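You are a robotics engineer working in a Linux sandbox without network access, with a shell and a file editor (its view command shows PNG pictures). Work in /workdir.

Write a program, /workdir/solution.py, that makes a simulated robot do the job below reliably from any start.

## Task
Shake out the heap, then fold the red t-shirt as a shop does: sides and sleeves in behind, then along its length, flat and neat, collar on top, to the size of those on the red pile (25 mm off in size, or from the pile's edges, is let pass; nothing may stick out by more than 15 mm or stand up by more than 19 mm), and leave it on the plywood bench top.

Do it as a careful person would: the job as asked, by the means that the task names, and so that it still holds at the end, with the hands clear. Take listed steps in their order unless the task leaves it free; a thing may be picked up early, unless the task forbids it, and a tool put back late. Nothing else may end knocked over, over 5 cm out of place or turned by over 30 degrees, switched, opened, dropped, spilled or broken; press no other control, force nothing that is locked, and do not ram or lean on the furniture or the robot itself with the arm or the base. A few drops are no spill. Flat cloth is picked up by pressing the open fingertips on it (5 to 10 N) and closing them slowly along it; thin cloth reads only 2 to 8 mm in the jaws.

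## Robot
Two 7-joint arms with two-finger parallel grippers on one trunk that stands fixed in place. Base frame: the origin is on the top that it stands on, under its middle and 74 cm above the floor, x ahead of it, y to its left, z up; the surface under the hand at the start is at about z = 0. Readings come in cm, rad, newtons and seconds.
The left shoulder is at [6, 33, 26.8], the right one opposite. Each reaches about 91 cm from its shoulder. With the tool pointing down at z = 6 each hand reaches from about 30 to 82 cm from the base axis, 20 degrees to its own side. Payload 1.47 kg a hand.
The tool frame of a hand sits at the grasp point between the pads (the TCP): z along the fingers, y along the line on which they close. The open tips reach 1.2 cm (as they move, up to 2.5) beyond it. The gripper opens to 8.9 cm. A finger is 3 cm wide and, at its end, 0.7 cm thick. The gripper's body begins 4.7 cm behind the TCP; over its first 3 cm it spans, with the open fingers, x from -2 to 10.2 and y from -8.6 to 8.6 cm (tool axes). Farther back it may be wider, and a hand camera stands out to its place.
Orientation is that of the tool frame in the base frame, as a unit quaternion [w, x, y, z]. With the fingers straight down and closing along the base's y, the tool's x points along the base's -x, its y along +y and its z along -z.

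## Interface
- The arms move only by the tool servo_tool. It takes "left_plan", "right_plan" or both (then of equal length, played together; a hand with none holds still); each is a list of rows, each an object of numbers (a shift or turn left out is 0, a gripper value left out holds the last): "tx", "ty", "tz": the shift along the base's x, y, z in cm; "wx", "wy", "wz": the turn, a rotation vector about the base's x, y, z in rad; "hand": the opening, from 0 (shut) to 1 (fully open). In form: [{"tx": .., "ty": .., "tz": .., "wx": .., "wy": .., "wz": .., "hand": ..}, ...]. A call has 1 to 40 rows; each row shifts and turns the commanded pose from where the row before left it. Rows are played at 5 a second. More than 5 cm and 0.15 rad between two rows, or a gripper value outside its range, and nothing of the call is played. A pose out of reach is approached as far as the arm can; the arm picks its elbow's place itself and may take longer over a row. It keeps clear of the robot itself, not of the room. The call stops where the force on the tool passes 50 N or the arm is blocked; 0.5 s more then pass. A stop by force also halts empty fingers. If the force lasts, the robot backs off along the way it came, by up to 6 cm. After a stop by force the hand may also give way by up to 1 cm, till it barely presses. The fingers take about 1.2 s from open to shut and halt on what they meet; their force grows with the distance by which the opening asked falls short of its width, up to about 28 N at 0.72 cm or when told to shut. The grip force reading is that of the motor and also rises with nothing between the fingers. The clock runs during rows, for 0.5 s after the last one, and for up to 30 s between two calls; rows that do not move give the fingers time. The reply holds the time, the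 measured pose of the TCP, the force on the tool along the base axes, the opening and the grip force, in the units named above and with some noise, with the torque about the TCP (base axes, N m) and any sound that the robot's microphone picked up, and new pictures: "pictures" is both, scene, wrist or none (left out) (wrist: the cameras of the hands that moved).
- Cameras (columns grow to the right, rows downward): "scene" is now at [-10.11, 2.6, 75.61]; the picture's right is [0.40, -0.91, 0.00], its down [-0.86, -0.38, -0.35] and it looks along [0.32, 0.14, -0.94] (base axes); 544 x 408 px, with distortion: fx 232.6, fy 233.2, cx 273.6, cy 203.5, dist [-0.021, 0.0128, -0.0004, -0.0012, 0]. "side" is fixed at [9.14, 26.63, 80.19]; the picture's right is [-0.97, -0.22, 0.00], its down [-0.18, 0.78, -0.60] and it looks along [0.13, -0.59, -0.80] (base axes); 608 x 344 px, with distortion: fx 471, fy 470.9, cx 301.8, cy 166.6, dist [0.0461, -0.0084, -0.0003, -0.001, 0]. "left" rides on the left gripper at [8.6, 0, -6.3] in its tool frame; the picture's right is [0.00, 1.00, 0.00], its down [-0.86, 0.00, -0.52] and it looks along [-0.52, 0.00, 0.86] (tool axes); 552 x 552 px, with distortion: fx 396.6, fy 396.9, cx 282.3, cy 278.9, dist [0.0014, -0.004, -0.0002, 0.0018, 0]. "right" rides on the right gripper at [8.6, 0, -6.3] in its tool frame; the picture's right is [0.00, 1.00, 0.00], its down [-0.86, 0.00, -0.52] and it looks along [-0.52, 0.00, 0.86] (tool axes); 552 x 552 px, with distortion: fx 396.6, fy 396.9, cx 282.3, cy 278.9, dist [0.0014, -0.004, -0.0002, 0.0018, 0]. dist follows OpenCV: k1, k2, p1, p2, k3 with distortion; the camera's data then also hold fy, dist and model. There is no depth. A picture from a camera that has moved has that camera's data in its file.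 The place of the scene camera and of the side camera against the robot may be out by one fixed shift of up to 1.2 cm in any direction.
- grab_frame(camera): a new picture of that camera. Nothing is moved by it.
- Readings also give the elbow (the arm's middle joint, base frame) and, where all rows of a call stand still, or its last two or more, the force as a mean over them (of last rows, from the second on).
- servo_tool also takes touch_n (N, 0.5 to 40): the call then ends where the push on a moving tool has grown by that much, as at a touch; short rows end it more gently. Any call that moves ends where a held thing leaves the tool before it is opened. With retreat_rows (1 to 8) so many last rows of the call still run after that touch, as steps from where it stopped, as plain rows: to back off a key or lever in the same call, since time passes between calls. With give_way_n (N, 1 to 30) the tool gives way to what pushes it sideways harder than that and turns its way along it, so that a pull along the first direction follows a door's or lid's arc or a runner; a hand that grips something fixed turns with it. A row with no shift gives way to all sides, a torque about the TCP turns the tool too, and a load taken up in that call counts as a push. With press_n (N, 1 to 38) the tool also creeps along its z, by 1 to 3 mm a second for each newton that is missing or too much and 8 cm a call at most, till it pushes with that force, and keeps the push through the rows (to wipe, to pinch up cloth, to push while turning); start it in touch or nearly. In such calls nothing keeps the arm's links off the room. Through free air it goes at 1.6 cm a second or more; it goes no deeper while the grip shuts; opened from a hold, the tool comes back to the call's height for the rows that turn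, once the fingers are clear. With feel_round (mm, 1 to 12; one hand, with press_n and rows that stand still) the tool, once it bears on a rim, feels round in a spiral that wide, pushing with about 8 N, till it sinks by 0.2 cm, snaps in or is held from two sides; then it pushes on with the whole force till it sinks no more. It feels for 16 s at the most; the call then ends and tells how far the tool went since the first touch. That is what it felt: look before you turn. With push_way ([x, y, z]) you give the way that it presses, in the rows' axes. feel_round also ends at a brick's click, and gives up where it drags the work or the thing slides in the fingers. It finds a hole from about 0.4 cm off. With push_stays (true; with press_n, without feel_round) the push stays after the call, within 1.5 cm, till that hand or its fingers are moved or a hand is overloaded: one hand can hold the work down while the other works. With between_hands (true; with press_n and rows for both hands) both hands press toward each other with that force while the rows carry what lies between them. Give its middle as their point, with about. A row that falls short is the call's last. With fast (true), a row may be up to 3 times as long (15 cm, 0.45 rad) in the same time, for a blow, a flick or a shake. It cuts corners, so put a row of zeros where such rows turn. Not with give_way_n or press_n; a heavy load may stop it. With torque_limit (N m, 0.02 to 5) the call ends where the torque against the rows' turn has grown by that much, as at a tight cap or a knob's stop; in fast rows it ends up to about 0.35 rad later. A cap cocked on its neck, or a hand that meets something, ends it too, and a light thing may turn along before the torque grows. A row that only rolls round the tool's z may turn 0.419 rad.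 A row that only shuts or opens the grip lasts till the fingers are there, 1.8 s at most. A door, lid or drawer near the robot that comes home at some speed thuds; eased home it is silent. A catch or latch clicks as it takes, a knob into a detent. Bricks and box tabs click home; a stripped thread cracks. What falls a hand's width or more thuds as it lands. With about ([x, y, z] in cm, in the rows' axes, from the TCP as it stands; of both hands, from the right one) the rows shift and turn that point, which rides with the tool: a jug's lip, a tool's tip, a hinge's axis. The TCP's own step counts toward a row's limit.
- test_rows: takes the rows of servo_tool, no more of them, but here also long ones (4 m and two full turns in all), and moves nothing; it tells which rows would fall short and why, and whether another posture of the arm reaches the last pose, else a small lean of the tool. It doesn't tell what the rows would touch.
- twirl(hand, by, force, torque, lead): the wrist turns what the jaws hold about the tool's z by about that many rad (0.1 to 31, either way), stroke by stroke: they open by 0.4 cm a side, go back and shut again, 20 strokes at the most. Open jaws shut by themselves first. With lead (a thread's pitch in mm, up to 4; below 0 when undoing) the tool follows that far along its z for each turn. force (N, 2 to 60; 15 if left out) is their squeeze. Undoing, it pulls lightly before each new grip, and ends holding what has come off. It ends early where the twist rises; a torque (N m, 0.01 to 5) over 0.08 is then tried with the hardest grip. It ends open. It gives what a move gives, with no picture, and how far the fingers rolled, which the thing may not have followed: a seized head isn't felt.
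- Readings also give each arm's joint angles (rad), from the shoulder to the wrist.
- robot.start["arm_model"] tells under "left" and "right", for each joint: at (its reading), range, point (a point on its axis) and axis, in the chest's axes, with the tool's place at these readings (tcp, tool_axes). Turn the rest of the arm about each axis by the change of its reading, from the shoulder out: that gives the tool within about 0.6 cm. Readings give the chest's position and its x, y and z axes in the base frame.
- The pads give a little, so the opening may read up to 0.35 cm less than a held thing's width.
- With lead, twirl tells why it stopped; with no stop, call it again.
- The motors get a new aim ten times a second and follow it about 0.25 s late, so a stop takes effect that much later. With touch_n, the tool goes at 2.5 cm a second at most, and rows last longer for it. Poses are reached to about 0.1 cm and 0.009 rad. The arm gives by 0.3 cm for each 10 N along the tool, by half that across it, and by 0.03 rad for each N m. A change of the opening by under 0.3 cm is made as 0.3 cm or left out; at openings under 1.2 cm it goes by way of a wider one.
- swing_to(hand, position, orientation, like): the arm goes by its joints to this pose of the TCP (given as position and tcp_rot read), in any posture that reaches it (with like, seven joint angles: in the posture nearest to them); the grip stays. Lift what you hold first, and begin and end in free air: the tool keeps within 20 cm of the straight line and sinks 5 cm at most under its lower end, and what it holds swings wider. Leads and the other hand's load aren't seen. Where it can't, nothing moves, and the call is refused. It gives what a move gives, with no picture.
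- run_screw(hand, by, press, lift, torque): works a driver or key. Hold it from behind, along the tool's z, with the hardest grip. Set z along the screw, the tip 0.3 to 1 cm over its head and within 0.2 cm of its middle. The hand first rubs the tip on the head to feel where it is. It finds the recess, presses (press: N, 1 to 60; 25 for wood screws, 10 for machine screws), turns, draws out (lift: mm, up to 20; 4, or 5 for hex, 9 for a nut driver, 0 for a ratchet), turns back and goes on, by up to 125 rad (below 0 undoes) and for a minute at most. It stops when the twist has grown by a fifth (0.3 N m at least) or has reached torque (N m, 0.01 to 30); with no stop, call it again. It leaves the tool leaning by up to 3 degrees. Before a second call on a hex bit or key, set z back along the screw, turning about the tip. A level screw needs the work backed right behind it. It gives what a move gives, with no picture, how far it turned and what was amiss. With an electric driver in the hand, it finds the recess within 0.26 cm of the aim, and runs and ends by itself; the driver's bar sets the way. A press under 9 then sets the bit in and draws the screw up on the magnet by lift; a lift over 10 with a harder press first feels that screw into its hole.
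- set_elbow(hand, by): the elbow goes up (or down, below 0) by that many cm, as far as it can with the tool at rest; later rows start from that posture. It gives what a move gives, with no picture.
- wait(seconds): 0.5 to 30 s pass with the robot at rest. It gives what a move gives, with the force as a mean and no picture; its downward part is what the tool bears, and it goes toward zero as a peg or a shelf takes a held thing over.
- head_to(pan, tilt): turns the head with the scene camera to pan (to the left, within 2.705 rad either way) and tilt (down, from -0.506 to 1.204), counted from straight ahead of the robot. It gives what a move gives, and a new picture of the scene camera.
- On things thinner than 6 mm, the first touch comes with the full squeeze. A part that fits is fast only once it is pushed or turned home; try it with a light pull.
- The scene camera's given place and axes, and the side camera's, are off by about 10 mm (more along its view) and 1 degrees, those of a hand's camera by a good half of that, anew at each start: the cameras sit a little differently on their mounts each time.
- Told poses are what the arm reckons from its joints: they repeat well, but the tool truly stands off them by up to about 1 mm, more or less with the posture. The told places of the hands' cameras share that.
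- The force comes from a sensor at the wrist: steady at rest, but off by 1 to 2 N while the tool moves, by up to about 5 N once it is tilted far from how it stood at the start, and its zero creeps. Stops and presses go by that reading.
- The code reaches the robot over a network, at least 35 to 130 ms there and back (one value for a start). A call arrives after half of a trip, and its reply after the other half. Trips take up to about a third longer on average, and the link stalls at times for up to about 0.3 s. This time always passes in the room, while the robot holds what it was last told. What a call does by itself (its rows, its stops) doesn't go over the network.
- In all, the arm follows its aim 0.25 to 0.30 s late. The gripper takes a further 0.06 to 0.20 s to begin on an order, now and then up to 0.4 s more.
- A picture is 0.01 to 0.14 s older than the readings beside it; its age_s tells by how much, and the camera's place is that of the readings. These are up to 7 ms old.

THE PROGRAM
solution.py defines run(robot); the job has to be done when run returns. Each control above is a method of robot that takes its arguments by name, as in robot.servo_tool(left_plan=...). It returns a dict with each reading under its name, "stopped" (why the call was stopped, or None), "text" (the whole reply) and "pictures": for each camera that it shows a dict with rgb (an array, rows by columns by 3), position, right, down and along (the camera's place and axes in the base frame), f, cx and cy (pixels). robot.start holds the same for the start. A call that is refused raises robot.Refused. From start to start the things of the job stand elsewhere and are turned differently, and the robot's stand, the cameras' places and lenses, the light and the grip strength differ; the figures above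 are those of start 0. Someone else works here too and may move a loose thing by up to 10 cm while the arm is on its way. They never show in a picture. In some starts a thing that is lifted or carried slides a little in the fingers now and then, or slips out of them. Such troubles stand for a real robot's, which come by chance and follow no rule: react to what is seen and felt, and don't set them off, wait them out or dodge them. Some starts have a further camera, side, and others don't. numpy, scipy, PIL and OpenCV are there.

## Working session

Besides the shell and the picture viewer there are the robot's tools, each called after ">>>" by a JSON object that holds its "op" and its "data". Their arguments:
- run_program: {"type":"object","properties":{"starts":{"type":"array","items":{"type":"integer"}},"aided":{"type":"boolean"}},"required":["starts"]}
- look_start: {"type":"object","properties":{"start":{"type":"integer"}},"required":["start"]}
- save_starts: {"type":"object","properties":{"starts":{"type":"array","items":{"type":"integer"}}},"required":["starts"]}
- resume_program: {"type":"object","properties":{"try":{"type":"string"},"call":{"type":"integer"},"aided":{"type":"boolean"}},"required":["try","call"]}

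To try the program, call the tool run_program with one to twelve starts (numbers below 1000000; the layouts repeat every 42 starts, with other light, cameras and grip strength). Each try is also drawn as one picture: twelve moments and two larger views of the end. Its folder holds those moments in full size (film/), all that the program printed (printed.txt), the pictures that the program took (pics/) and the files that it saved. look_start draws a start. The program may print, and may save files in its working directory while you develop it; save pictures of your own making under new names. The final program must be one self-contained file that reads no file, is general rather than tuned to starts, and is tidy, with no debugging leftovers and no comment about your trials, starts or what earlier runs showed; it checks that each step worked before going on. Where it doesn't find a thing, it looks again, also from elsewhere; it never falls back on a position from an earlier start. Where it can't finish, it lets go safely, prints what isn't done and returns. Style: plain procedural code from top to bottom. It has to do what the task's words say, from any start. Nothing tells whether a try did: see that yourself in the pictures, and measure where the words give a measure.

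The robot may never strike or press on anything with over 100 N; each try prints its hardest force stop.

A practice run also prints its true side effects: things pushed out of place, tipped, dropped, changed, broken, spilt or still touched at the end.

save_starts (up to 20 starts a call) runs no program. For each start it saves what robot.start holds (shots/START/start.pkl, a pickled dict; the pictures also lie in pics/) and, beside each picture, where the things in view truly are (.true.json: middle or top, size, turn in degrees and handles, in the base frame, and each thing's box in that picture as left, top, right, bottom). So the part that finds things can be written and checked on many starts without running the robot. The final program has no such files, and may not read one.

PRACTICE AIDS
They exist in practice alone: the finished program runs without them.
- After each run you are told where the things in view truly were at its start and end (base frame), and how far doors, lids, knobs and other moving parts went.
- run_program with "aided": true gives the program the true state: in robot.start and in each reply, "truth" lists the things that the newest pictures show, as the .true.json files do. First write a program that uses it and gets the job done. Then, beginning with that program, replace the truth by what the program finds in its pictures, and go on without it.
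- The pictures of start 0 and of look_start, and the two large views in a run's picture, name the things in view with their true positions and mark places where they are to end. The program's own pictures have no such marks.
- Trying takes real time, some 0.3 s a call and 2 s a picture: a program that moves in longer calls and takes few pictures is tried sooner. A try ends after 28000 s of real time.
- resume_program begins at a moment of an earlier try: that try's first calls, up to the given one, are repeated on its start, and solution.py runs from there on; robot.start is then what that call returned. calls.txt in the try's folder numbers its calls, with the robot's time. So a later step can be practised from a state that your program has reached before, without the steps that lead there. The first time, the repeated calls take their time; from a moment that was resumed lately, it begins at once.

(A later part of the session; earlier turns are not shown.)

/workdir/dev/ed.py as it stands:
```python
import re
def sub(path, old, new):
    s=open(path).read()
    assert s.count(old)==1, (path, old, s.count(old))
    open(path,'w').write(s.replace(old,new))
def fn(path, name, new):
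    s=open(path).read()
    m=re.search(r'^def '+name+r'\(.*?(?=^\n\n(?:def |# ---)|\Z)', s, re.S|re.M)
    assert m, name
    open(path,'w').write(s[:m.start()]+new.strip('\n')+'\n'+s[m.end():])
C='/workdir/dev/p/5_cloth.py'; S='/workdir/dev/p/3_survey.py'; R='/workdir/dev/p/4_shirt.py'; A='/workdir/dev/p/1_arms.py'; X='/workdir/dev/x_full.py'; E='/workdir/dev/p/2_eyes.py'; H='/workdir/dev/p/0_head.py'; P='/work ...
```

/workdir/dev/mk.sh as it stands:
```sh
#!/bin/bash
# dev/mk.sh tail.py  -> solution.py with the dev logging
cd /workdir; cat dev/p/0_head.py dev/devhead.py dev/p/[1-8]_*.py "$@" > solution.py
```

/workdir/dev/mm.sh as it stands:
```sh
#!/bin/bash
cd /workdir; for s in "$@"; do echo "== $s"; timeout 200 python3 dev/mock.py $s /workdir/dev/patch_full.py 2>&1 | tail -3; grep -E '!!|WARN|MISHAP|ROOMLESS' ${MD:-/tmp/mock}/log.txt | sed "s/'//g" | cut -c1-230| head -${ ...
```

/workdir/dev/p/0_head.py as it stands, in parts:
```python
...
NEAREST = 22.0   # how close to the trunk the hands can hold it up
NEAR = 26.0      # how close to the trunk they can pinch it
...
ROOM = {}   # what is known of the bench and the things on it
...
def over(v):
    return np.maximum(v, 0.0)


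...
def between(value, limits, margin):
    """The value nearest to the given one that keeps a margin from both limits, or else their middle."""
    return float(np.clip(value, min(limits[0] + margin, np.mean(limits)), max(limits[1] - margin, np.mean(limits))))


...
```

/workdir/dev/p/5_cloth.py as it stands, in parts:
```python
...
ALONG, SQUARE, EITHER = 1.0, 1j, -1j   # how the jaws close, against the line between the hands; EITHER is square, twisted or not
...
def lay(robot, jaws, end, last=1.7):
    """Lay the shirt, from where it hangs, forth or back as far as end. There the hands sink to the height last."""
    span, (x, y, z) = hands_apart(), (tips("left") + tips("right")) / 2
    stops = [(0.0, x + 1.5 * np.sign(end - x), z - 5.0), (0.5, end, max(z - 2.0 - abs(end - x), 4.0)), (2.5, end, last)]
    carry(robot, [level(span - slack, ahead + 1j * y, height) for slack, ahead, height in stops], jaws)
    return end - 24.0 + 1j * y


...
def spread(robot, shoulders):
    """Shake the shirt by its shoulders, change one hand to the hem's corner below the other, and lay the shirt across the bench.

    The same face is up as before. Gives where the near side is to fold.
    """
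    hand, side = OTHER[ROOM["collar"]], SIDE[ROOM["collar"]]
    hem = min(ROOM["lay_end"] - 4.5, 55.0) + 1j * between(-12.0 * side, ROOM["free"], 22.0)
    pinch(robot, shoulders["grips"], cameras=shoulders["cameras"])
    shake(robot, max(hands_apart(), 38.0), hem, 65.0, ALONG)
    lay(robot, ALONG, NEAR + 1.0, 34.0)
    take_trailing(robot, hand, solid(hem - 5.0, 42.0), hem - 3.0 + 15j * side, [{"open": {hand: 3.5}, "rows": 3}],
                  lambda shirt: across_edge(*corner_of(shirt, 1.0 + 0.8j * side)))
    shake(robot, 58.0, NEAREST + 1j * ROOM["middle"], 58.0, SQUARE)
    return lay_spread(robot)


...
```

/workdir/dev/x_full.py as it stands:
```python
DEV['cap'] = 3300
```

```bash
cd /workdir; cat > /tmp/e2.py <<'EOF'
exec(open('dev/ed.py').read())
sub(C,'''    hem = min(ROOM["lay_end"] - 4.5, 55.0) + 1j * between(-12.0 * side, ROOM["free"], 22.0)
''','''    y = between(-12.0 * side, ROOM["free"], 18.0)
    hem = np.clip(6.0 + np.sqrt(over(81.0 ** 2 - (55.0 + side * y) ** 2)), 39.0, min(ROOM["lay_end"] - 4.5, 55.0)) + 1j * y   # its corner within reach
    trailing = min(hem.real - NEAREST, 28.0)
''')
sub(C,'''lay(robot, ALONG, NEAR + 1.0, 34.0)''','''lay(robot, ALONG, hem.real - trailing, 62.0 - trailing)''')
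EOF
python3 /tmp/e2.py; export OPENBLAS_NUM_THREADS=1; dev/mk.sh dev/x_full.py;  (MD=/tmp/mock1 W=1 N=10 dev/mm.sh 5 23 6 > /tmp/m1.txt &  MD=/tmp/mock2 W=-1 N=10 dev/mm.sh 5 23 6 > /tmp/m2.txt; wait); cat /tmp/m1.txt /tmp/m2.txt;  sed -n '/^#40 /,/^#54 /p' /tmp/mock2/log.txt | cut -c1-200
```

```text
== 5
The t-shirt is folded.
#40 [    5 cpu 5.1] 93.4 14rows look_down<find_shirt<shake_by_ends<shake_out  WARN {r short: 5.3} 
  !! {arms: (1.2, 6)} of 10
#49 [    6 cpu 6.0] 116.2 10rows pinch<take_trailing<spread<fold_shirt  WARN {l clash: 3.5, r clash: 3.5} 
#68 [    9 cpu 8.8] 168.4 12rows pinch<fold_length<fold_shirt  WARN {l clash: 2.9, l trunk/3: 2.0, r clash: 2.9} 
#72 [    9 cpu 9.2] 177.5 12rows look_down<find_shirt<fold_length<fold_shirt  WARN {l basket/12: 1.1} 
#79 [    9 cpu 9.7] 196.2 40rows pat_flat<fold_shirt  WARN {r basket/12: 1.3} 
  ROOMLESS look_at_relief pat_flat right [ 27. -14.   9.] [ 35. -16.  39.] [0.  0.  0.  0.  0.  0.  0.  0.  1.6] [ -0.   0.   0.  -1.  -2.  -4.  -6.  -9. -11.] 0.0
#81 [   10 cpu 9.8] 200.8 4rows look_at_relief<pat_flat<fold_shirt  WARN {r walls: 1.6} 
#102 [   10 cpu 10.7] 235.2 5rows tidy_up   
== 23
The t-shirt is folded.
  !! {right short: (1.2, 5)} of 6
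#19 [    1 cpu 1.0] 37.6 6rows carry_basket<move_basket<prepare  WARN {r short: 13.0} 
#47 [    6 cpu 6.4] 115.3 14rows draw_taut<shake<spread<fold_shirt  WARN {r short: 4.5} 
#65 [    9 cpu 8.8] 160.7 14rows pinch<fold_length<fold_shirt  WARN {l clash: 2.2, r clash: 2.2} 
#68 [    9 cpu 9.1] 168.5 13rows look_down<find_shirt<fold_length<fold_shirt  WARN {l basket/12: 1.1} 
#74 [    9 cpu 9.7] 183.1 40rows pat_flat<fold_shirt  WARN {r short: 5.1} 
  !! {right short: (1.9, 10)} of 11
#86 [   10 cpu 10.3] 206.6 11rows carry_basket<move_basket<tidy_up  WARN {r short: 13.8} 
  !! {right short: (0.7, 0)} of 3
#95 [   10 cpu 10.7] 224.6 7rows tidy_up   
== 6
The t-shirt is folded.
#40 [    5 cpu 5.2] 93.2 14rows look_down<find_shirt<shake_by_ends<shake_out  WARN {r short: 4.9} 
#69 [    9 cpu 8.8] 166.7 14rows pinch<fold_length<fold_shirt  WARN {l clash: 3.0, r clash: 3.0} 
#71 [    9 cpu 9.0] 171.3 13rows carry<fold_length<fold_shirt  WARN {l clash: 2.7, r clash: 2.7} 
#72 [    9 cpu 9.1] 174.5 13rows look_down<find_shirt<fold_length<fold_shirt  WARN {l basket/12: 2.0} 
#78 [    9 cpu 9.6] 188.7 40rows pat_flat<fold_shirt  WARN {r basket/12: 1.7} 
#96 [   10 cpu 10.3] 221.2 6rows carry_basket<move_basket<tidy_up  WARN {r short: 3.6} 
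#100 [   10 cpu 10.4] 229.1 5rows tidy_up   
== 5
The t-shirt is folded.
#40 [    5 cpu 5.1] 93.4 14rows look_down<find_shirt<shake_by_ends<shake_out  WARN {r short: 5.3} 
  !! {arms: (2.4, 9)} of 13
#42 [    5 cpu 5.2] 100.1 13rows pinch<spread<fold_shirt  WARN {l clash: 6.0, r clash: 6.0} 
#44 [    6 cpu 5.7] 107.9 29rows carry<shake<spread<fold_shirt  WARN {l clash: 24.2, r clash: 24.2} 
  !! {arms: (1.0, 6)} of 10
#49 [    6 cpu 6.0] 120.0 10rows pinch<take_trailing<spread<fold_shirt  WARN {l clash: 3.2, r clash: 3.2} 
#72 [    9 cpu 9.2] 181.9 14rows look_down<find_shirt<fold_length<fold_shirt  WARN {l basket/12: 1.1} 
#79 [   10 cpu 9.7] 197.6 40rows pat_flat<fold_shirt  WARN {r basket/12: 1.3} 
#99 [   10 cpu 10.5] 232.6 5rows tidy_up   
== 23
Starting again: the shoulders were not found
Starting again: the shoulders were not found
Not done: the t-shirt is not folded as asked; the shoulders were not found
  !! {right short: (1.2, 5)} of 6
#19 [    1 cpu 1.0] 37.6 6rows carry_basket<move_basket<prepare  WARN {r short: 13.0} 
  ROOMLESS draw_taut shake_by_ends left [ 40. -12.  61.] [40. -1. 61.] [0.  0.  0.5] [12. 12. 12.] 0.0
  ROOMLESS draw_taut shake_by_ends right [ 40. -70.  61.] [ 40. -81.  61.] [0. 0. 0.] [ 7. 10. 12.] 0.0
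#82 [   15 cpu 14.7] 217.7 7rows draw_taut<shake_by_ends<shake_out<fold_shirt  WARN {l walls: 0.5} 
MISHAP the shoulders were not found
  ROOMLESS draw_taut shake_by_ends left [ 40. -12.  61.] [40. -1. 61.] [0.  0.  1.6] [14. 14. 14.] 0.0
  ROOMLESS draw_taut shake_by_ends right [ 40. -70.  61.] [ 40. -81.  61.] [0. 0. 0.] [ 8. 10. 12.] 0.0
#161 [   31 cpu 31.2] 441.3 7rows draw_taut<shake_by_ends<shake_out<fold_shirt  WARN {l walls: 1.6} 
MISHAP the shoulders were not found
#410 [   77 cpu 76.9] 1123.5 7rows tidy_up   
== 6
The t-shirt is folded.
#40 [    4 cpu 4.7] 93.2 14rows look_down<find_shirt<shake_by_ends<shake_out  WARN {r short: 4.9} 
  !! {arms: (3.6, 9)} of 13
#42 [    5 cpu 4.9] 99.9 13rows pinch<spread<fold_shirt  WARN {l clash: 15.8, r clash: 15.8} 
  !! {arms: (3.3, 1)} of 26
#44 [    5 cpu 5.3] 107.1 26rows carry<shake<spread<fold_shirt  WARN {l clash: 17.7, r clash: 17.7} 
#69 [    8 cpu 8.0] 171.3 14rows pinch<fold_length<fold_shirt  WARN {l clash: 3.1, r clash: 3.1} 
#71 [    8 cpu 8.2] 175.9 13rows carry<fold_length<fold_shirt  WARN {l clash: 2.8, r clash: 2.8} 
#72 [    8 cpu 8.3] 179.1 13rows look_down<find_shirt<fold_length<fold_shirt  WARN {l basket/12: 2.0} 
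  !! {right j7: (0.1, 6)} of 40
#79 [    9 cpu 8.8] 195.2 40rows pat_flat<fold_shirt  WARN {r basket/11: 1.5} 
#100 [    9 cpu 9.6] 233.7 5rows tidy_up   
#40 [    4 cpu 4.7] 93.2 14rows look_down<find_shirt<shake_by_ends<shake_out  WARN {'r short': 4.9} 
    l [27.63, 3.72, 59.5] F [0.0, 0.0, 0.0] w 3.5/0 q [0.0, -0.4, 0.6, 1.3, 0.2, 1.8, 0.7] el [-2, 30, 55] off 9 tilt 20
    r [28.07, -51.97, 59.14] F [0.0, 0.0, 0.0] w 3.5/0 q [1.9, 0.5, -3.0, 1.4, 0.4, 2.0, -0.9] el [3, -25, 55] off 2 tilt 20
  cuts [(126, 0.95, 8.0), (97, 0.82, 8.0), (0, 0.41, 8.0)]
  ribs [0. 0.] turn -139.0 truly True
  shoulders [30.-41.j 54.-69.j] 4.0 0.0
#41 [    5 cpu 4.8] 96.7 swing_to swing<pinch<spread<fold_shirt   
    r [28.07, -51.97, 59.14] F [0.0, 0.0, 0.0] w 3.5/0 q [-1.0, -0.5, -0.0, 1.5, 0.3, 1.9, -0.8] el [1, -26, 55] off 0 tilt 20
  !! {'arms': (3.6, 9)} of 13
#42 [    5 cpu 4.9] 99.9 13rows pinch<spread<fold_shirt  WARN {'l clash': 15.8, 'r clash': 15.8} 
    l [29.13, -40.28, 3.4] F [0.0, 0.0, 0.0] w 4.5/0 q [1.2, 1.3, 0.6, 0.9, -1.7, 1.2, 1.9] el [15, 5, 31] off 5 tilt 52
    r [53.67, -69.47, 3.14] F [0.0, 0.0, 0.0] w 4.5/0 q [-0.8, 0.7, 0.1, 1.7, -0.1, 0.8, -2.3] el [23, -48, 46] off 2 tilt 0
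#43 [    5 cpu 4.9] 101.3 4rows pinch<spread<fold_shirt   
    l [29.13, -40.28, 3.4] F [0.0, 0.0, 0.0] w 0.4/25 q [1.2, 1.3, 0.6, 0.9, -1.7, 1.2, 1.9] el [15, 5, 31] off 5 tilt 52
    r [53.67, -69.47, 3.14] F [0.0, 0.0, 0.0] w 0.4/25 q [-0.8, 0.7, 0.1, 1.7, -0.1, 0.8, -2.3] el [23, -48, 46] off 2 tilt 0
  !! {'arms': (3.3, 1)} of 26
#44 [    5 cpu 5.3] 107.1 26rows carry<shake<spread<fold_shirt  WARN {'l clash': 17.7, 'r clash': 17.7} 
      yawed [9, -100] fingers [[0.9, 0.0], [0.6, -0.0]] jaws [-90, 90]
    l [41.45, 1.26, 66.03] F [0.0, 0.0, 0.0] w 0.4/25 q [-0.7, 0.5, 2.4, 1.5, -1.6, 1.8, 1.2] el [17, 37, 54] off 12 tilt 65
    r [42.13, -34.71, 66.86] F [0.0, 0.0, 0.0] w 0.4/25 q [-0.4, -0.5, 0.1, 1.4, 0.2, 1.5, -0.2] el [-2, -29, 55] off 3 tilt 39
#45 [    5 cpu 5.3] 108.6 set_elbow draw_taut<shake<spread<fold_shirt   
    l [41.45, 1.26, 66.03] F [0.0, 0.0, 0.0] w 0.4/25 q [-1.6, 0.3, 2.9, 1.6, -1.1, 1.4, 1.2] el [7, 37, 56] off 3 tilt 65
#46 [    5 cpu 5.3] 110.4 14rows draw_taut<shake<spread<fold_shirt   
    l [41.45, 4.26, 66.03] F [0.0, 0.0, 0.0] w 0.4/25 q [-1.6, 0.4, 2.9, 1.6, -1.1, 1.4, 1.1] el [7, 39, 56] off 4 tilt 65
    r [42.13, -37.71, 66.86] F [0.0, 0.0, 0.0] w 0.4/25 q [-0.4, -0.5, 0.1, 1.4, 0.2, 1.5, -0.2] el [-2, -29, 55] off 2 tilt 39
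  length 42.0 [0.0, 0.0]
#47 [    5 cpu 5.5] 112.6 8rows carry<lay<spread<fold_shirt   
      yawed [0, 0] fingers [[-0.0, -0.0], [-0.6, 0.0]] jaws [-90, -90]
    l [22.01, 3.02, 42.77] F [0.0, 0.0, 0.0] w 0.4/25 q [-1.5, 0.5, 2.8, 1.9, -0.2, 1.7, 1.3] el [8, 41, 55] off 6 tilt 0
    r [23.51, -36.47, 42.24] F [0.0, 0.0, 0.0] w 0.4/25 q [-0.4, -0.4, 0.2, 1.9, -0.1, 2.3, -0.2] el [0, -30, 56] off 3 tilt 39
#48 [    5 cpu 5.5] 114.6 7rows look_at<take_trailing<spread<fold_shirt   
    l [33.25, -22.26, 34.61] F [0.0, 0.0, 0.0] w 3.5/0 q [-1.6, -0.3, 2.7, 1.5, -0.1, 1.1, 1.7] el [8, 20, 54] off 3 tilt 20
#49 [    5 cpu 5.5] 118.1 swing_to swing<pinch<take_trailing<spread   
    l [33.25, -22.26, 34.61] F [0.0, 0.0, 0.0] w 3.5/0 q [1.2, 0.3, 0.0, 1.5, -0.2, 1.1, 1.8] el [11, 21, 54] off 0 tilt 20
#50 [    5 cpu 5.6] 120.7 10rows pinch<take_trailing<spread<fold_shirt   
    l [41.75, -37.84, 3.48] F [0.0, 0.0, 0.0] w 4.5/0 q [1.1, 1.2, 0.1, 0.9, -0.4, 0.6, 0.6] el [19, 7, 34] off 1 tilt 26
#51 [    5 cpu 5.6] 122.1 4rows pinch<take_trailing<spread<fold_shirt   
    l [41.75, -37.84, 3.48] F [0.0, 0.0, 0.0] w 0.4/25 q [1.1, 1.2, 0.1, 0.9, -0.4, 0.6, 0.6] el [19, 7, 34] off 1 tilt 26
#52 [    6 cpu 6.0] 128.1 27rows carry<shake<spread<fold_shirt   
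      yawed [108, 62] fingers [[-0.2, -0.6], [-0.1, -0.2]] jaws [-15, -15]
    l [22.4, -6.13, 59.89] F [0.0, 0.0, 0.0] w 0.4/25 q [1.0, -0.3, -0.1, 1.5, 0.5, 1.5, 2.3] el [4, 37, 56] off 1 tilt 39
    r [22.17, -63.02, 60.34] F [0.0, 0.0, 0.0] w 0.4/25 q [-0.2, -0.2, -0.5, 1.1, -0.4, 2.1, -2.2] el [4, -35, 56] off 3 tilt 13
#53 [    6 cpu 6.0] 129.5 14rows draw_taut<shake<spread<fold_shirt   
    l [22.4, -4.13, 59.89] F [0.0, 0.0, 0.0] w 0.4/25 q [1.0, -0.4, -0.1, 1.6, 0.5, 1.5, 2.3] el [3, 38, 56] off 2 tilt 39
    r [22.17, -65.02, 60.34] F [0.0, 0.0, 0.0] w 0.4/25 q [-0.3, -0.2, -0.6, 1.0, -0.3, 2.1, -2.3] el [5, -36, 56] off 2 tilt 13
  length 60.0 [0.0, 0.0]
#54 [    6 cpu 6.2] 132.3 11rows carry<lay<lay_spread<spread   
```

```bash
cd /workdir; export OPENBLAS_NUM_THREADS=1; (MD=/tmp/mock1 W=1 N=10 dev/mm.sh 17 25 2 > /tmp/m1.txt &  MD=/tmp/mock2 W=-1 N=10 dev/mm.sh 17 25 2 > /tmp/m2.txt; wait); cat /tmp/m1.txt /tmp/m2.txt; for m in 1 2; do sed -n '/ribs/,/front/p' /tmp/mock$m/log.txt | cut -c1-170; done
```

```text
== 17
The t-shirt is folded.
#51 [    6 cpu 6.2] 122.6 28rows carry<shake<spread<fold_shirt  WARN {l further/3: 6.4} 
#85 [   10 cpu 9.6] 204.4 40rows pat_flat<fold_shirt  WARN {r pile/11: 1.5} 
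#103 [   10 cpu 10.4] 235.8 10rows carry_basket<move_basket<tidy_up  WARN {r shirt/11: 1.1} 
#107 [   10 cpu 10.5] 242.0 4rows tidy_up   
== 25
The t-shirt is folded.
#33 [    4 cpu 4.0] 77.3 21rows draw_taut<shake_by_ends<shake_out<fold_shirt  WARN {r short: 2.5} 
  ROOMLESS carry fold_length right [ 28. -17.  15.] [ 27. -11.  18.] [0.  0.6 1.9] [ -8. -10. -11.] 0.0
#69 [    8 cpu 8.3] 165.3 6rows carry<fold_length<fold_shirt  WARN {r walls: 1.9} 
#72 [    8 cpu 8.4] 170.5 8rows carry<fold_length<fold_shirt  WARN {r basket/12: 1.7} 
#73 [    8 cpu 8.5] 173.9 14rows look_down<find_shirt<fold_length<fold_shirt  WARN {r basket/12: 3.1} 
#80 [    9 cpu 9.0] 189.4 40rows pat_flat<fold_shirt  WARN {r pile/12: 1.8} 
#100 [   10 cpu 9.8] 223.0 5rows tidy_up   
== 2
The t-shirt is folded.
  !! {arms: (0.0, 9)} of 13
#71 [    9 cpu 9.0] 172.7 13rows pinch<fold_length<fold_shirt  WARN {l clash: 3.0, r clash: 3.0} 
#73 [    9 cpu 9.2] 177.1 12rows carry<fold_length<fold_shirt  WARN {l clash: 3.9, r clash: 3.9} 
#97 [   10 cpu 10.5] 225.2 10rows carry_basket<move_basket<tidy_up  WARN {r shirt/11: 1.1} 
#101 [   11 cpu 10.7] 231.4 4rows tidy_up   
== 17
The t-shirt is folded.
#60 [    7 cpu 7.2] 143.5 25rows carry<shake<lift_by_fold<fold_sides  WARN {l further/3: 1.2} 
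#85 [    9 cpu 9.5] 203.6 40rows pat_flat<fold_shirt  WARN {r pile/11: 1.5} 
#103 [   10 cpu 10.3] 235.0 10rows carry_basket<move_basket<tidy_up  WARN {r shirt/11: 1.1} 
#107 [   10 cpu 10.4] 241.2 4rows tidy_up   
== 25
The t-shirt is folded.
#33 [    4 cpu 4.0] 77.3 21rows draw_taut<shake_by_ends<shake_out<fold_shirt  WARN {r short: 2.5} 
#60 [    7 cpu 7.5] 147.5 21rows carry<shake<lift_by_fold<lay_strip  WARN {l short: 6.4} 
#68 [    8 cpu 8.4] 166.4 14rows carry<fold_length<fold_shirt  WARN {r basket/12: 1.7} 
#69 [    8 cpu 8.5] 169.8 14rows look_down<find_shirt<fold_length<fold_shirt  WARN {r basket/12: 3.1} 
#77 [    9 cpu 9.0] 187.4 40rows pat_flat<fold_shirt  WARN {r pile/12: 1.8} 
#97 [   10 cpu 9.8] 221.0 5rows tidy_up   
== 2
The t-shirt is folded.
  !! {arms: (1.0, 9)} of 13
#74 [    9 cpu 9.1] 178.4 13rows pinch<fold_length<fold_shirt  WARN {l clash: 5.0, r clash: 5.0} 
#75 [    9 cpu 9.2] 179.8 4rows pinch<fold_length<fold_shirt  WARN {l clash: 3.1, r clash: 3.1} 
  !! {arms: (0.3, 9)} of 12
#76 [    9 cpu 9.4] 182.8 12rows carry<fold_length<fold_shirt  WARN {l clash: 4.7, r clash: 4.7} 
#100 [   11 cpu 10.7] 231.3 10rows carry_basket<move_basket<tidy_up  WARN {r shirt/11: 1.1} 
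#104 [   11 cpu 10.9] 237.5 4rows tidy_up   
  ribs [0. 0.] turn 140.0 truly True
  shoulders [56.+29.j 30. -1.j] 0.4 0.0
#40 [    5 cpu 5.2] 96.4 set_elbow pinch<spread<fold_shirt   
    r [31.54, -19.88, 59.17] F [0.0, 0.0, 0.0] w 3.5/0 q [0.5, -0.5, 0.1, 1.5, -0.2, 1.9, 0.5] el [-3, -38, 55] off 2 tilt 20
#41 [    5 cpu 5.3] 99.0 10rows pinch<spread<fold_shirt   
    l [55.63, 29.1, 3.13] F [0.0, 0.0, 0.0] w 4.5/0 q [0.6, 0.5, -0.6, 2.1, 0.4, 0.7, -1.3] el [22, 25, 51] off 7 tilt 0
    r [29.16, -0.56, 3.33] F [0.0, 0.0, 0.0] w 4.5/0 q [0.6, 0.2, 0.3, 2.4, 0.3, 0.6, 0.9] el [14, -25, 54] off 2 tilt 13
#42 [    5 cpu 5.3] 100.4 4rows pinch<spread<fold_shirt   
    l [55.63, 29.1, 3.13] F [0.0, 0.0, 0.0] w 0.4/25 q [0.6, 0.5, -0.6, 2.1, 0.4, 0.7, -1.3] el [22, 25, 51] off 7 tilt 0
    r [29.16, -0.56, 3.33] F [0.0, 0.0, 0.0] w 0.4/25 q [0.6, 0.2, 0.3, 2.4, 0.3, 0.6, 0.9] el [14, -25, 54] off 2 tilt 13
#43 [    6 cpu 5.7] 105.8 24rows carry<shake<spread<fold_shirt   
      yawed [58, 15] fingers [[0.8, 0.0], [0.6, 0.0]] jaws [-90, -90]
    l [53.13, 6.99, 66.5] F [0.0, 0.0, 0.0] w 0.4/25 q [1.1, -0.1, -0.3, 1.2, -0.6, 1.3, 0.7] el [9, 31, 56] off 0 tilt 52
    r [53.47, -31.0, 66.84] F [0.0, 0.0, 0.0] w 0.4/25 q [0.5, -0.2, -0.4, 1.2, -0.1, 1.5, 0.1] el [7, -34, 56] off 2 tilt 39
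#44 [    6 cpu 5.7] 107.2 14rows draw_taut<shake<spread<fold_shirt   
    l [53.13, 8.99, 66.5] F [0.0, 0.0, 0.0] w 0.4/25 q [1.1, -0.1, -0.3, 1.3, -0.6, 1.3, 0.7] el [8, 32, 56] off 1 tilt 52
    r [53.47, -33.0, 66.84] F [0.0, 0.0, 0.0] w 0.4/25 q [0.5, -0.2, -0.4, 1.2, -0.1, 1.5, 0.1] el [7, -35, 56] off 2 tilt 39
  length 42.0 [0.0, 0.0]
#45 [    6 cpu 5.9] 109.2 7rows carry<lay<spread<fold_shirt   
      yawed [0, 0] fingers [[-0.0, -0.0], [-0.4, -0.0]] jaws [-90, -90]
    l [27.0, 7.74, 36.4] F [0.0, 0.0, 0.0] w 0.4/25 q [1.2, -0.5, -0.2, 2.1, -0.1, 1.5, 1.0] el [4, 43, 55] off 5 tilt 0
    r [28.05, -31.75, 36.15] F [0.0, 0.0, 0.0] w 0.4/25 q [0.5, -0.5, -0.3, 2.1, -0.1, 2.0, 0.2] el [-2, -39, 55] off 6 tilt 26
#46 [    6 cpu 5.9] 111.2 7rows look_at<take_trailing<spread<fold_shirt   
    r [44.45, -10.23, 33.07] F [0.0, 0.0, 0.0] w 3.5/0 q [0.6, -0.4, -0.0, 2.3, -0.0, 0.8, 0.6] el [-1, -37, 55] off 0 tilt 26
#47 [    6 cpu 6.0] 113.2 7rows pinch<take_trailing<spread<fold_shirt   
    r [52.69, 9.05, 3.11] F [0.0, 0.0, 0.0] w 4.5/0 q [0.7, 0.8, 0.1, 1.5, -0.1, 0.9, -0.1] el [25, -17, 44] off 1 tilt 0
#48 [    6 cpu 6.0] 114.6 4rows pinch<take_trailing<spread<fold_shirt   
    r [52.69, 9.05, 3.11] F [0.0, 0.0, 0.0] w 0.4/25 q [0.7, 0.8, 0.1, 1.5, -0.1, 0.9, -0.1] el [25, -17, 44] off 1 tilt 0
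#49 [    6 cpu 6.4] 121.0 29rows carry<shake<spread<fold_shirt   
      yawed [-87, -140] fingers [[0.0, -0.3], [0.0, -0.0]] jaws [0, 0]
    l [22.02, 27.35, 60.27] F [0.0, 0.0, 0.0] w 0.4/25 q [1.2, -0.8, -0.4, 1.4, -0.1, 2.2, -0.7] el [2, 50, 51] off 22 tilt 20
    r [22.01, -29.51, 60.41] F [0.0, 0.0, 0.0] w 0.4/25 q [0.8, -0.5, -0.2, 1.3, -0.1, 2.4, 2.1] el [-1, -41, 55] off 6 tilt 0
#50 [    6 cpu 6.5] 122.5 set_elbow draw_taut<shake<spread<fold_shirt   
    l [22.02, 27.35, 60.27] F [0.0, 0.0, 0.0] w 0.4/25 q [-0.2, -0.6, -0.1, 1.4, 0.4, 2.3, -1.5] el [-5, 31, 54] off 2 tilt 20
#51 [    6 cpu 6.5] 123.7 14rows draw_taut<shake<spread<fold_shirt   
    l [22.02, 28.85, 60.27] F [0.0, 0.0, 0.0] w 0.4/25 q [-0.2, -0.5, -0.1, 1.4, 0.4, 2.3, -1.5] el [-5, 32, 55] off 3 tilt 20
    r [22.01, -31.01, 60.41] F [0.0, 0.0, 0.0] w 0.4/25 q [0.8, -0.5, -0.2, 1.3, -0.2, 2.4, 2.0] el [-1, -41, 55] off 7 tilt 0
  length 59.0 [0.0, 0.0]
#52 [    7 cpu 6.7] 126.5 11rows carry<lay<lay_spread<spread   
      yawed [-3, 0] fingers [[0.0, 0.0], [-0.0, 0.0]] jaws [0, 0]
    l [63.03, 26.79, 4.1] F [0.0, 0.0, 0.0] w 0.4/25 q [-0.1, 0.6, 0.2, 1.8, -0.2, 0.8, -1.3] el [27, 34, 48] off 3 tilt 0
    r [63.02, -29.77, 4.1] F [0.0, 0.0, 0.0] w 0.4/25 q [0.6, 0.7, -0.6, 1.8, 0.5, 0.8, 1.3] el [26, -23, 47] off 9 tilt 0
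#53 [    7 cpu 6.8] 129.5 12rows look_down<find_shirt<lay_spread<spread   
    l [31.6, 14.54, 59.17] F [0.0, 0.0, 0.0] w 3.5/0 q [-0.2, -0.5, 0.5, 1.4, 0.1, 1.9, 0.4] el [-5, 29, 54] off 11 tilt 20
    r [31.59, -17.52, 59.17] F [0.0, 0.0, 0.0] w 3.5/0 q [1.2, -0.5, -0.2, 1.5, -0.4, 1.9, 0.8] el [3, -42, 55] off 5 tilt 20
  spread (49.7-34.3j) 89.7 fits 1.0 off -0.4 area 2516 hem [25.8-33.7j 36.5-32.3j  2. +13.2j] length 60.8 rib 4.0 None
  front False None
  ribs [0. 0.] turn -140.0 truly True
  shoulders [30. -7.j 55.-37.j] 0.2 0.0
#40 [    5 cpu 5.2] 96.4 set_elbow pinch<spread<fold_shirt   
    r [31.54, -19.88, 59.17] F [0.0, 0.0, 0.0] w 3.5/0 q [0.5, -0.5, 0.1, 1.5, -0.2, 1.9, 0.5] el [-3, -38, 55] off 2 tilt 20
#41 [    5 cpu 5.3] 99.0 10rows pinch<spread<fold_shirt   
    l [30.01, -7.44, 3.13] F [0.0, 0.0, 0.0] w 4.5/0 q [0.8, 0.3, 0.2, 2.2, -0.1, 0.6, 1.3] el [15, 22, 53] off 2 tilt 0
    r [55.2, -36.61, 3.12] F [0.0, 0.0, 0.0] w 4.5/0 q [0.6, 0.5, -0.6, 2.1, 0.5, 0.7, -1.5] el [23, -26, 51] off 8 tilt 0
#42 [    5 cpu 5.3] 100.4 4rows pinch<spread<fold_shirt   
    l [30.01, -7.44, 3.13] F [0.0, 0.0, 0.0] w 0.4/25 q [0.8, 0.3, 0.2, 2.2, -0.1, 0.6, 1.3] el [15, 22, 53] off 2 tilt 0
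    r [55.2, -36.61, 3.12] F [0.0, 0.0, 0.0] w 0.4/25 q [0.6, 0.5, -0.6, 2.1, 0.5, 0.7, -1.5] el [23, -26, 51] off 8 tilt 0
#43 [    5 cpu 5.7] 106.0 25rows carry<shake<spread<fold_shirt   
      yawed [-10, -60] fingers [[0.9, -0.0], [0.6, -0.0]] jaws [90, 90]
    l [52.83, 6.27, 66.03] F [0.0, 0.0, 0.0] w 0.4/25 q [0.7, -0.2, 0.0, 1.5, -0.8, 1.0, 0.9] el [5, 33, 57] off 0 tilt 65
    r [53.49, -30.29, 66.87] F [0.0, 0.0, 0.0] w 0.4/25 q [1.0, -0.2, -0.7, 1.1, -0.3, 1.5, 0.2] el [8, -36, 56] off 3 tilt 39
#44 [    6 cpu 5.7] 107.6 14rows draw_taut<shake<spread<fold_shirt   
    l [52.83, 8.77, 66.03] F [0.0, 0.0, 0.0] w 0.4/25 q [0.7, -0.3, -0.0, 1.6, -0.8, 1.0, 0.9] el [4, 35, 56] off 0 tilt 65
    r [53.49, -32.79, 66.87] F [0.0, 0.0, 0.0] w 0.4/25 q [0.9, -0.2, -0.7, 1.1, -0.3, 1.5, 0.1] el [8, -37, 56] off 4 tilt 39
  length 41.6 [0.0, 0.0]
#45 [    6 cpu 5.9] 109.6 7rows carry<lay<spread<fold_shirt   
      yawed [0, 0] fingers [[-0.0, 0.0], [-0.4, 0.0]] jaws [-90, 90]
    l [27.0, 7.52, 36.4] F [0.0, 0.0, 0.0] w 0.4/25 q [0.9, -0.5, 0.0, 2.1, 0.0, 1.5, 0.9] el [0, 40, 55] off 0 tilt 0
    r [28.05, -31.54, 36.16] F [0.0, 0.0, 0.0] w 0.4/25 q [0.8, -0.6, -0.6, 2.1, -0.1, 2.0, 0.4] el [0, -44, 54] off 11 tilt 26
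#46 [    6 cpu 5.9] 111.1 set_elbow look_at<take_trailing<spread<fold_shirt   
    r [28.05, -31.54, 36.16] F [0.0, 0.0, 0.0] w 0.4/25 q [0.2, -0.5, -0.1, 2.1, 0.0, 2.0, 0.1] el [-2, -35, 55] off 1 tilt 26
#47 [    6 cpu 5.9] 113.1 7rows look_at<take_trailing<spread<fold_shirt   
    r [44.65, -6.5, 34.6] F [0.0, 0.0, 0.0] w 3.5/0 q [0.2, -0.3, 0.4, 2.1, 0.1, 1.0, 1.0] el [1, -32, 56] off 4 tilt 20
#48 [    6 cpu 6.0] 115.3 8rows pinch<take_trailing<spread<fold_shirt   
    r [52.7, 9.05, 3.1] F [0.0, 0.0, 0.0] w 4.5/0 q [0.4, 0.8, 0.5, 1.5, -0.4, 0.9, 0.1] el [28, -22, 43] off 7 tilt 0
#49 [    6 cpu 6.0] 116.7 4rows pinch<take_trailing<spread<fold_shirt   
    r [52.7, 9.05, 3.1] F [0.0, 0.0, 0.0] w 0.4/25 q [0.4, 0.8, 0.5, 1.5, -0.4, 0.9, 0.1] el [28, -22, 43] off 7 tilt 0
#50 [    6 cpu 6.5] 123.1 29rows carry<shake<spread<fold_shirt   
      yawed [-87, -140] fingers [[0.0, -0.3], [0.0, -0.0]] jaws [0, 0]
    l [22.02, 27.31, 60.27] F [0.0, 0.0, 0.0] w 0.4/25 q [0.7, -0.7, -0.3, 1.4, 0.1, 2.2, -1.0] el [-3, 44, 53] off 15 tilt 20
    r [22.02, -29.51, 60.44] F [0.0, 0.0, 0.0] w 0.4/25 q [0.1, -0.5, 0.0, 1.3, 0.0, 2.4, 1.8] el [-3, -34, 55] off 1 tilt 0
#51 [    6 cpu 6.5] 124.6 set_elbow draw_taut<shake<spread<fold_shirt   
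    l [22.02, 27.31, 60.27] F [0.0, 0.0, 0.0] w 0.4/25 q [-0.2, -0.6, -0.0, 1.4, 0.4, 2.3, -1.5] el [-5, 31, 54] off 2 tilt 20
#52 [    6 cpu 6.5] 126.0 14rows draw_taut<shake<spread<fold_shirt   
    l [22.02, 29.31, 60.27] F [0.0, 0.0, 0.0] w 0.4/25 q [-0.2, -0.5, -0.1, 1.4, 0.4, 2.4, -1.5] el [-5, 32, 55] off 3 tilt 20
    r [22.02, -31.51, 60.44] F [0.0, 0.0, 0.0] w 0.4/25 q [0.2, -0.5, -0.0, 1.3, -0.0, 2.4, 1.7] el [-3, -35, 55] off 1 tilt 0
  length 60.0 [0.0, 0.0]
#53 [    7 cpu 6.7] 128.8 11rows carry<lay<lay_spread<spread   
      yawed [-3, 0] fingers [[0.0, 0.0], [-0.0, 0.0]] jaws [0, 0]
    l [62.98, 27.25, 4.09] F [0.0, 0.0, 0.0] w 0.4/25 q [-0.1, 0.6, 0.2, 1.8, -0.2, 0.8, -1.4] el [27, 34, 48] off 3 tilt 0
    r [62.98, -30.27, 4.1] F [0.0, 0.0, 0.0] w 0.4/25 q [0.1, 0.6, -0.1, 1.8, 0.1, 0.8, 1.6] el [26, -31, 48] off 1 tilt 0
#54 [    7 cpu 6.8] 131.8 12rows look_down<find_shirt<lay_spread<spread   
    l [31.55, 14.51, 59.16] F [0.0, 0.0, 0.0] w 3.5/0 q [-0.2, -0.5, 0.5, 1.4, 0.2, 1.9, 0.3] el [-5, 29, 54] off 12 tilt 20
    r [31.55, -17.53, 59.17] F [0.0, 0.0, 0.0] w 3.5/0 q [0.4, -0.5, 0.2, 1.5, -0.1, 1.8, 0.5] el [-3, -36, 55] off 4 tilt 20
  spread (49.7-34.3j) 89.7 fits 1.0 off -0.8 area 2516 hem [25.8-33.7j 36.5-32.3j  2. +13.2j] length 60.8 rib 4.0 None
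  front False None
```

```bash
cd /workdir; cp -r dev/p dev/p_030; dev/mk.sh dev/x_full.py; python3 -c "import ast;ast.parse(open('solution.py').read())"; python3 -m pyflakes solution.py 2>/dev/null | head
```

```text
(no output)
```

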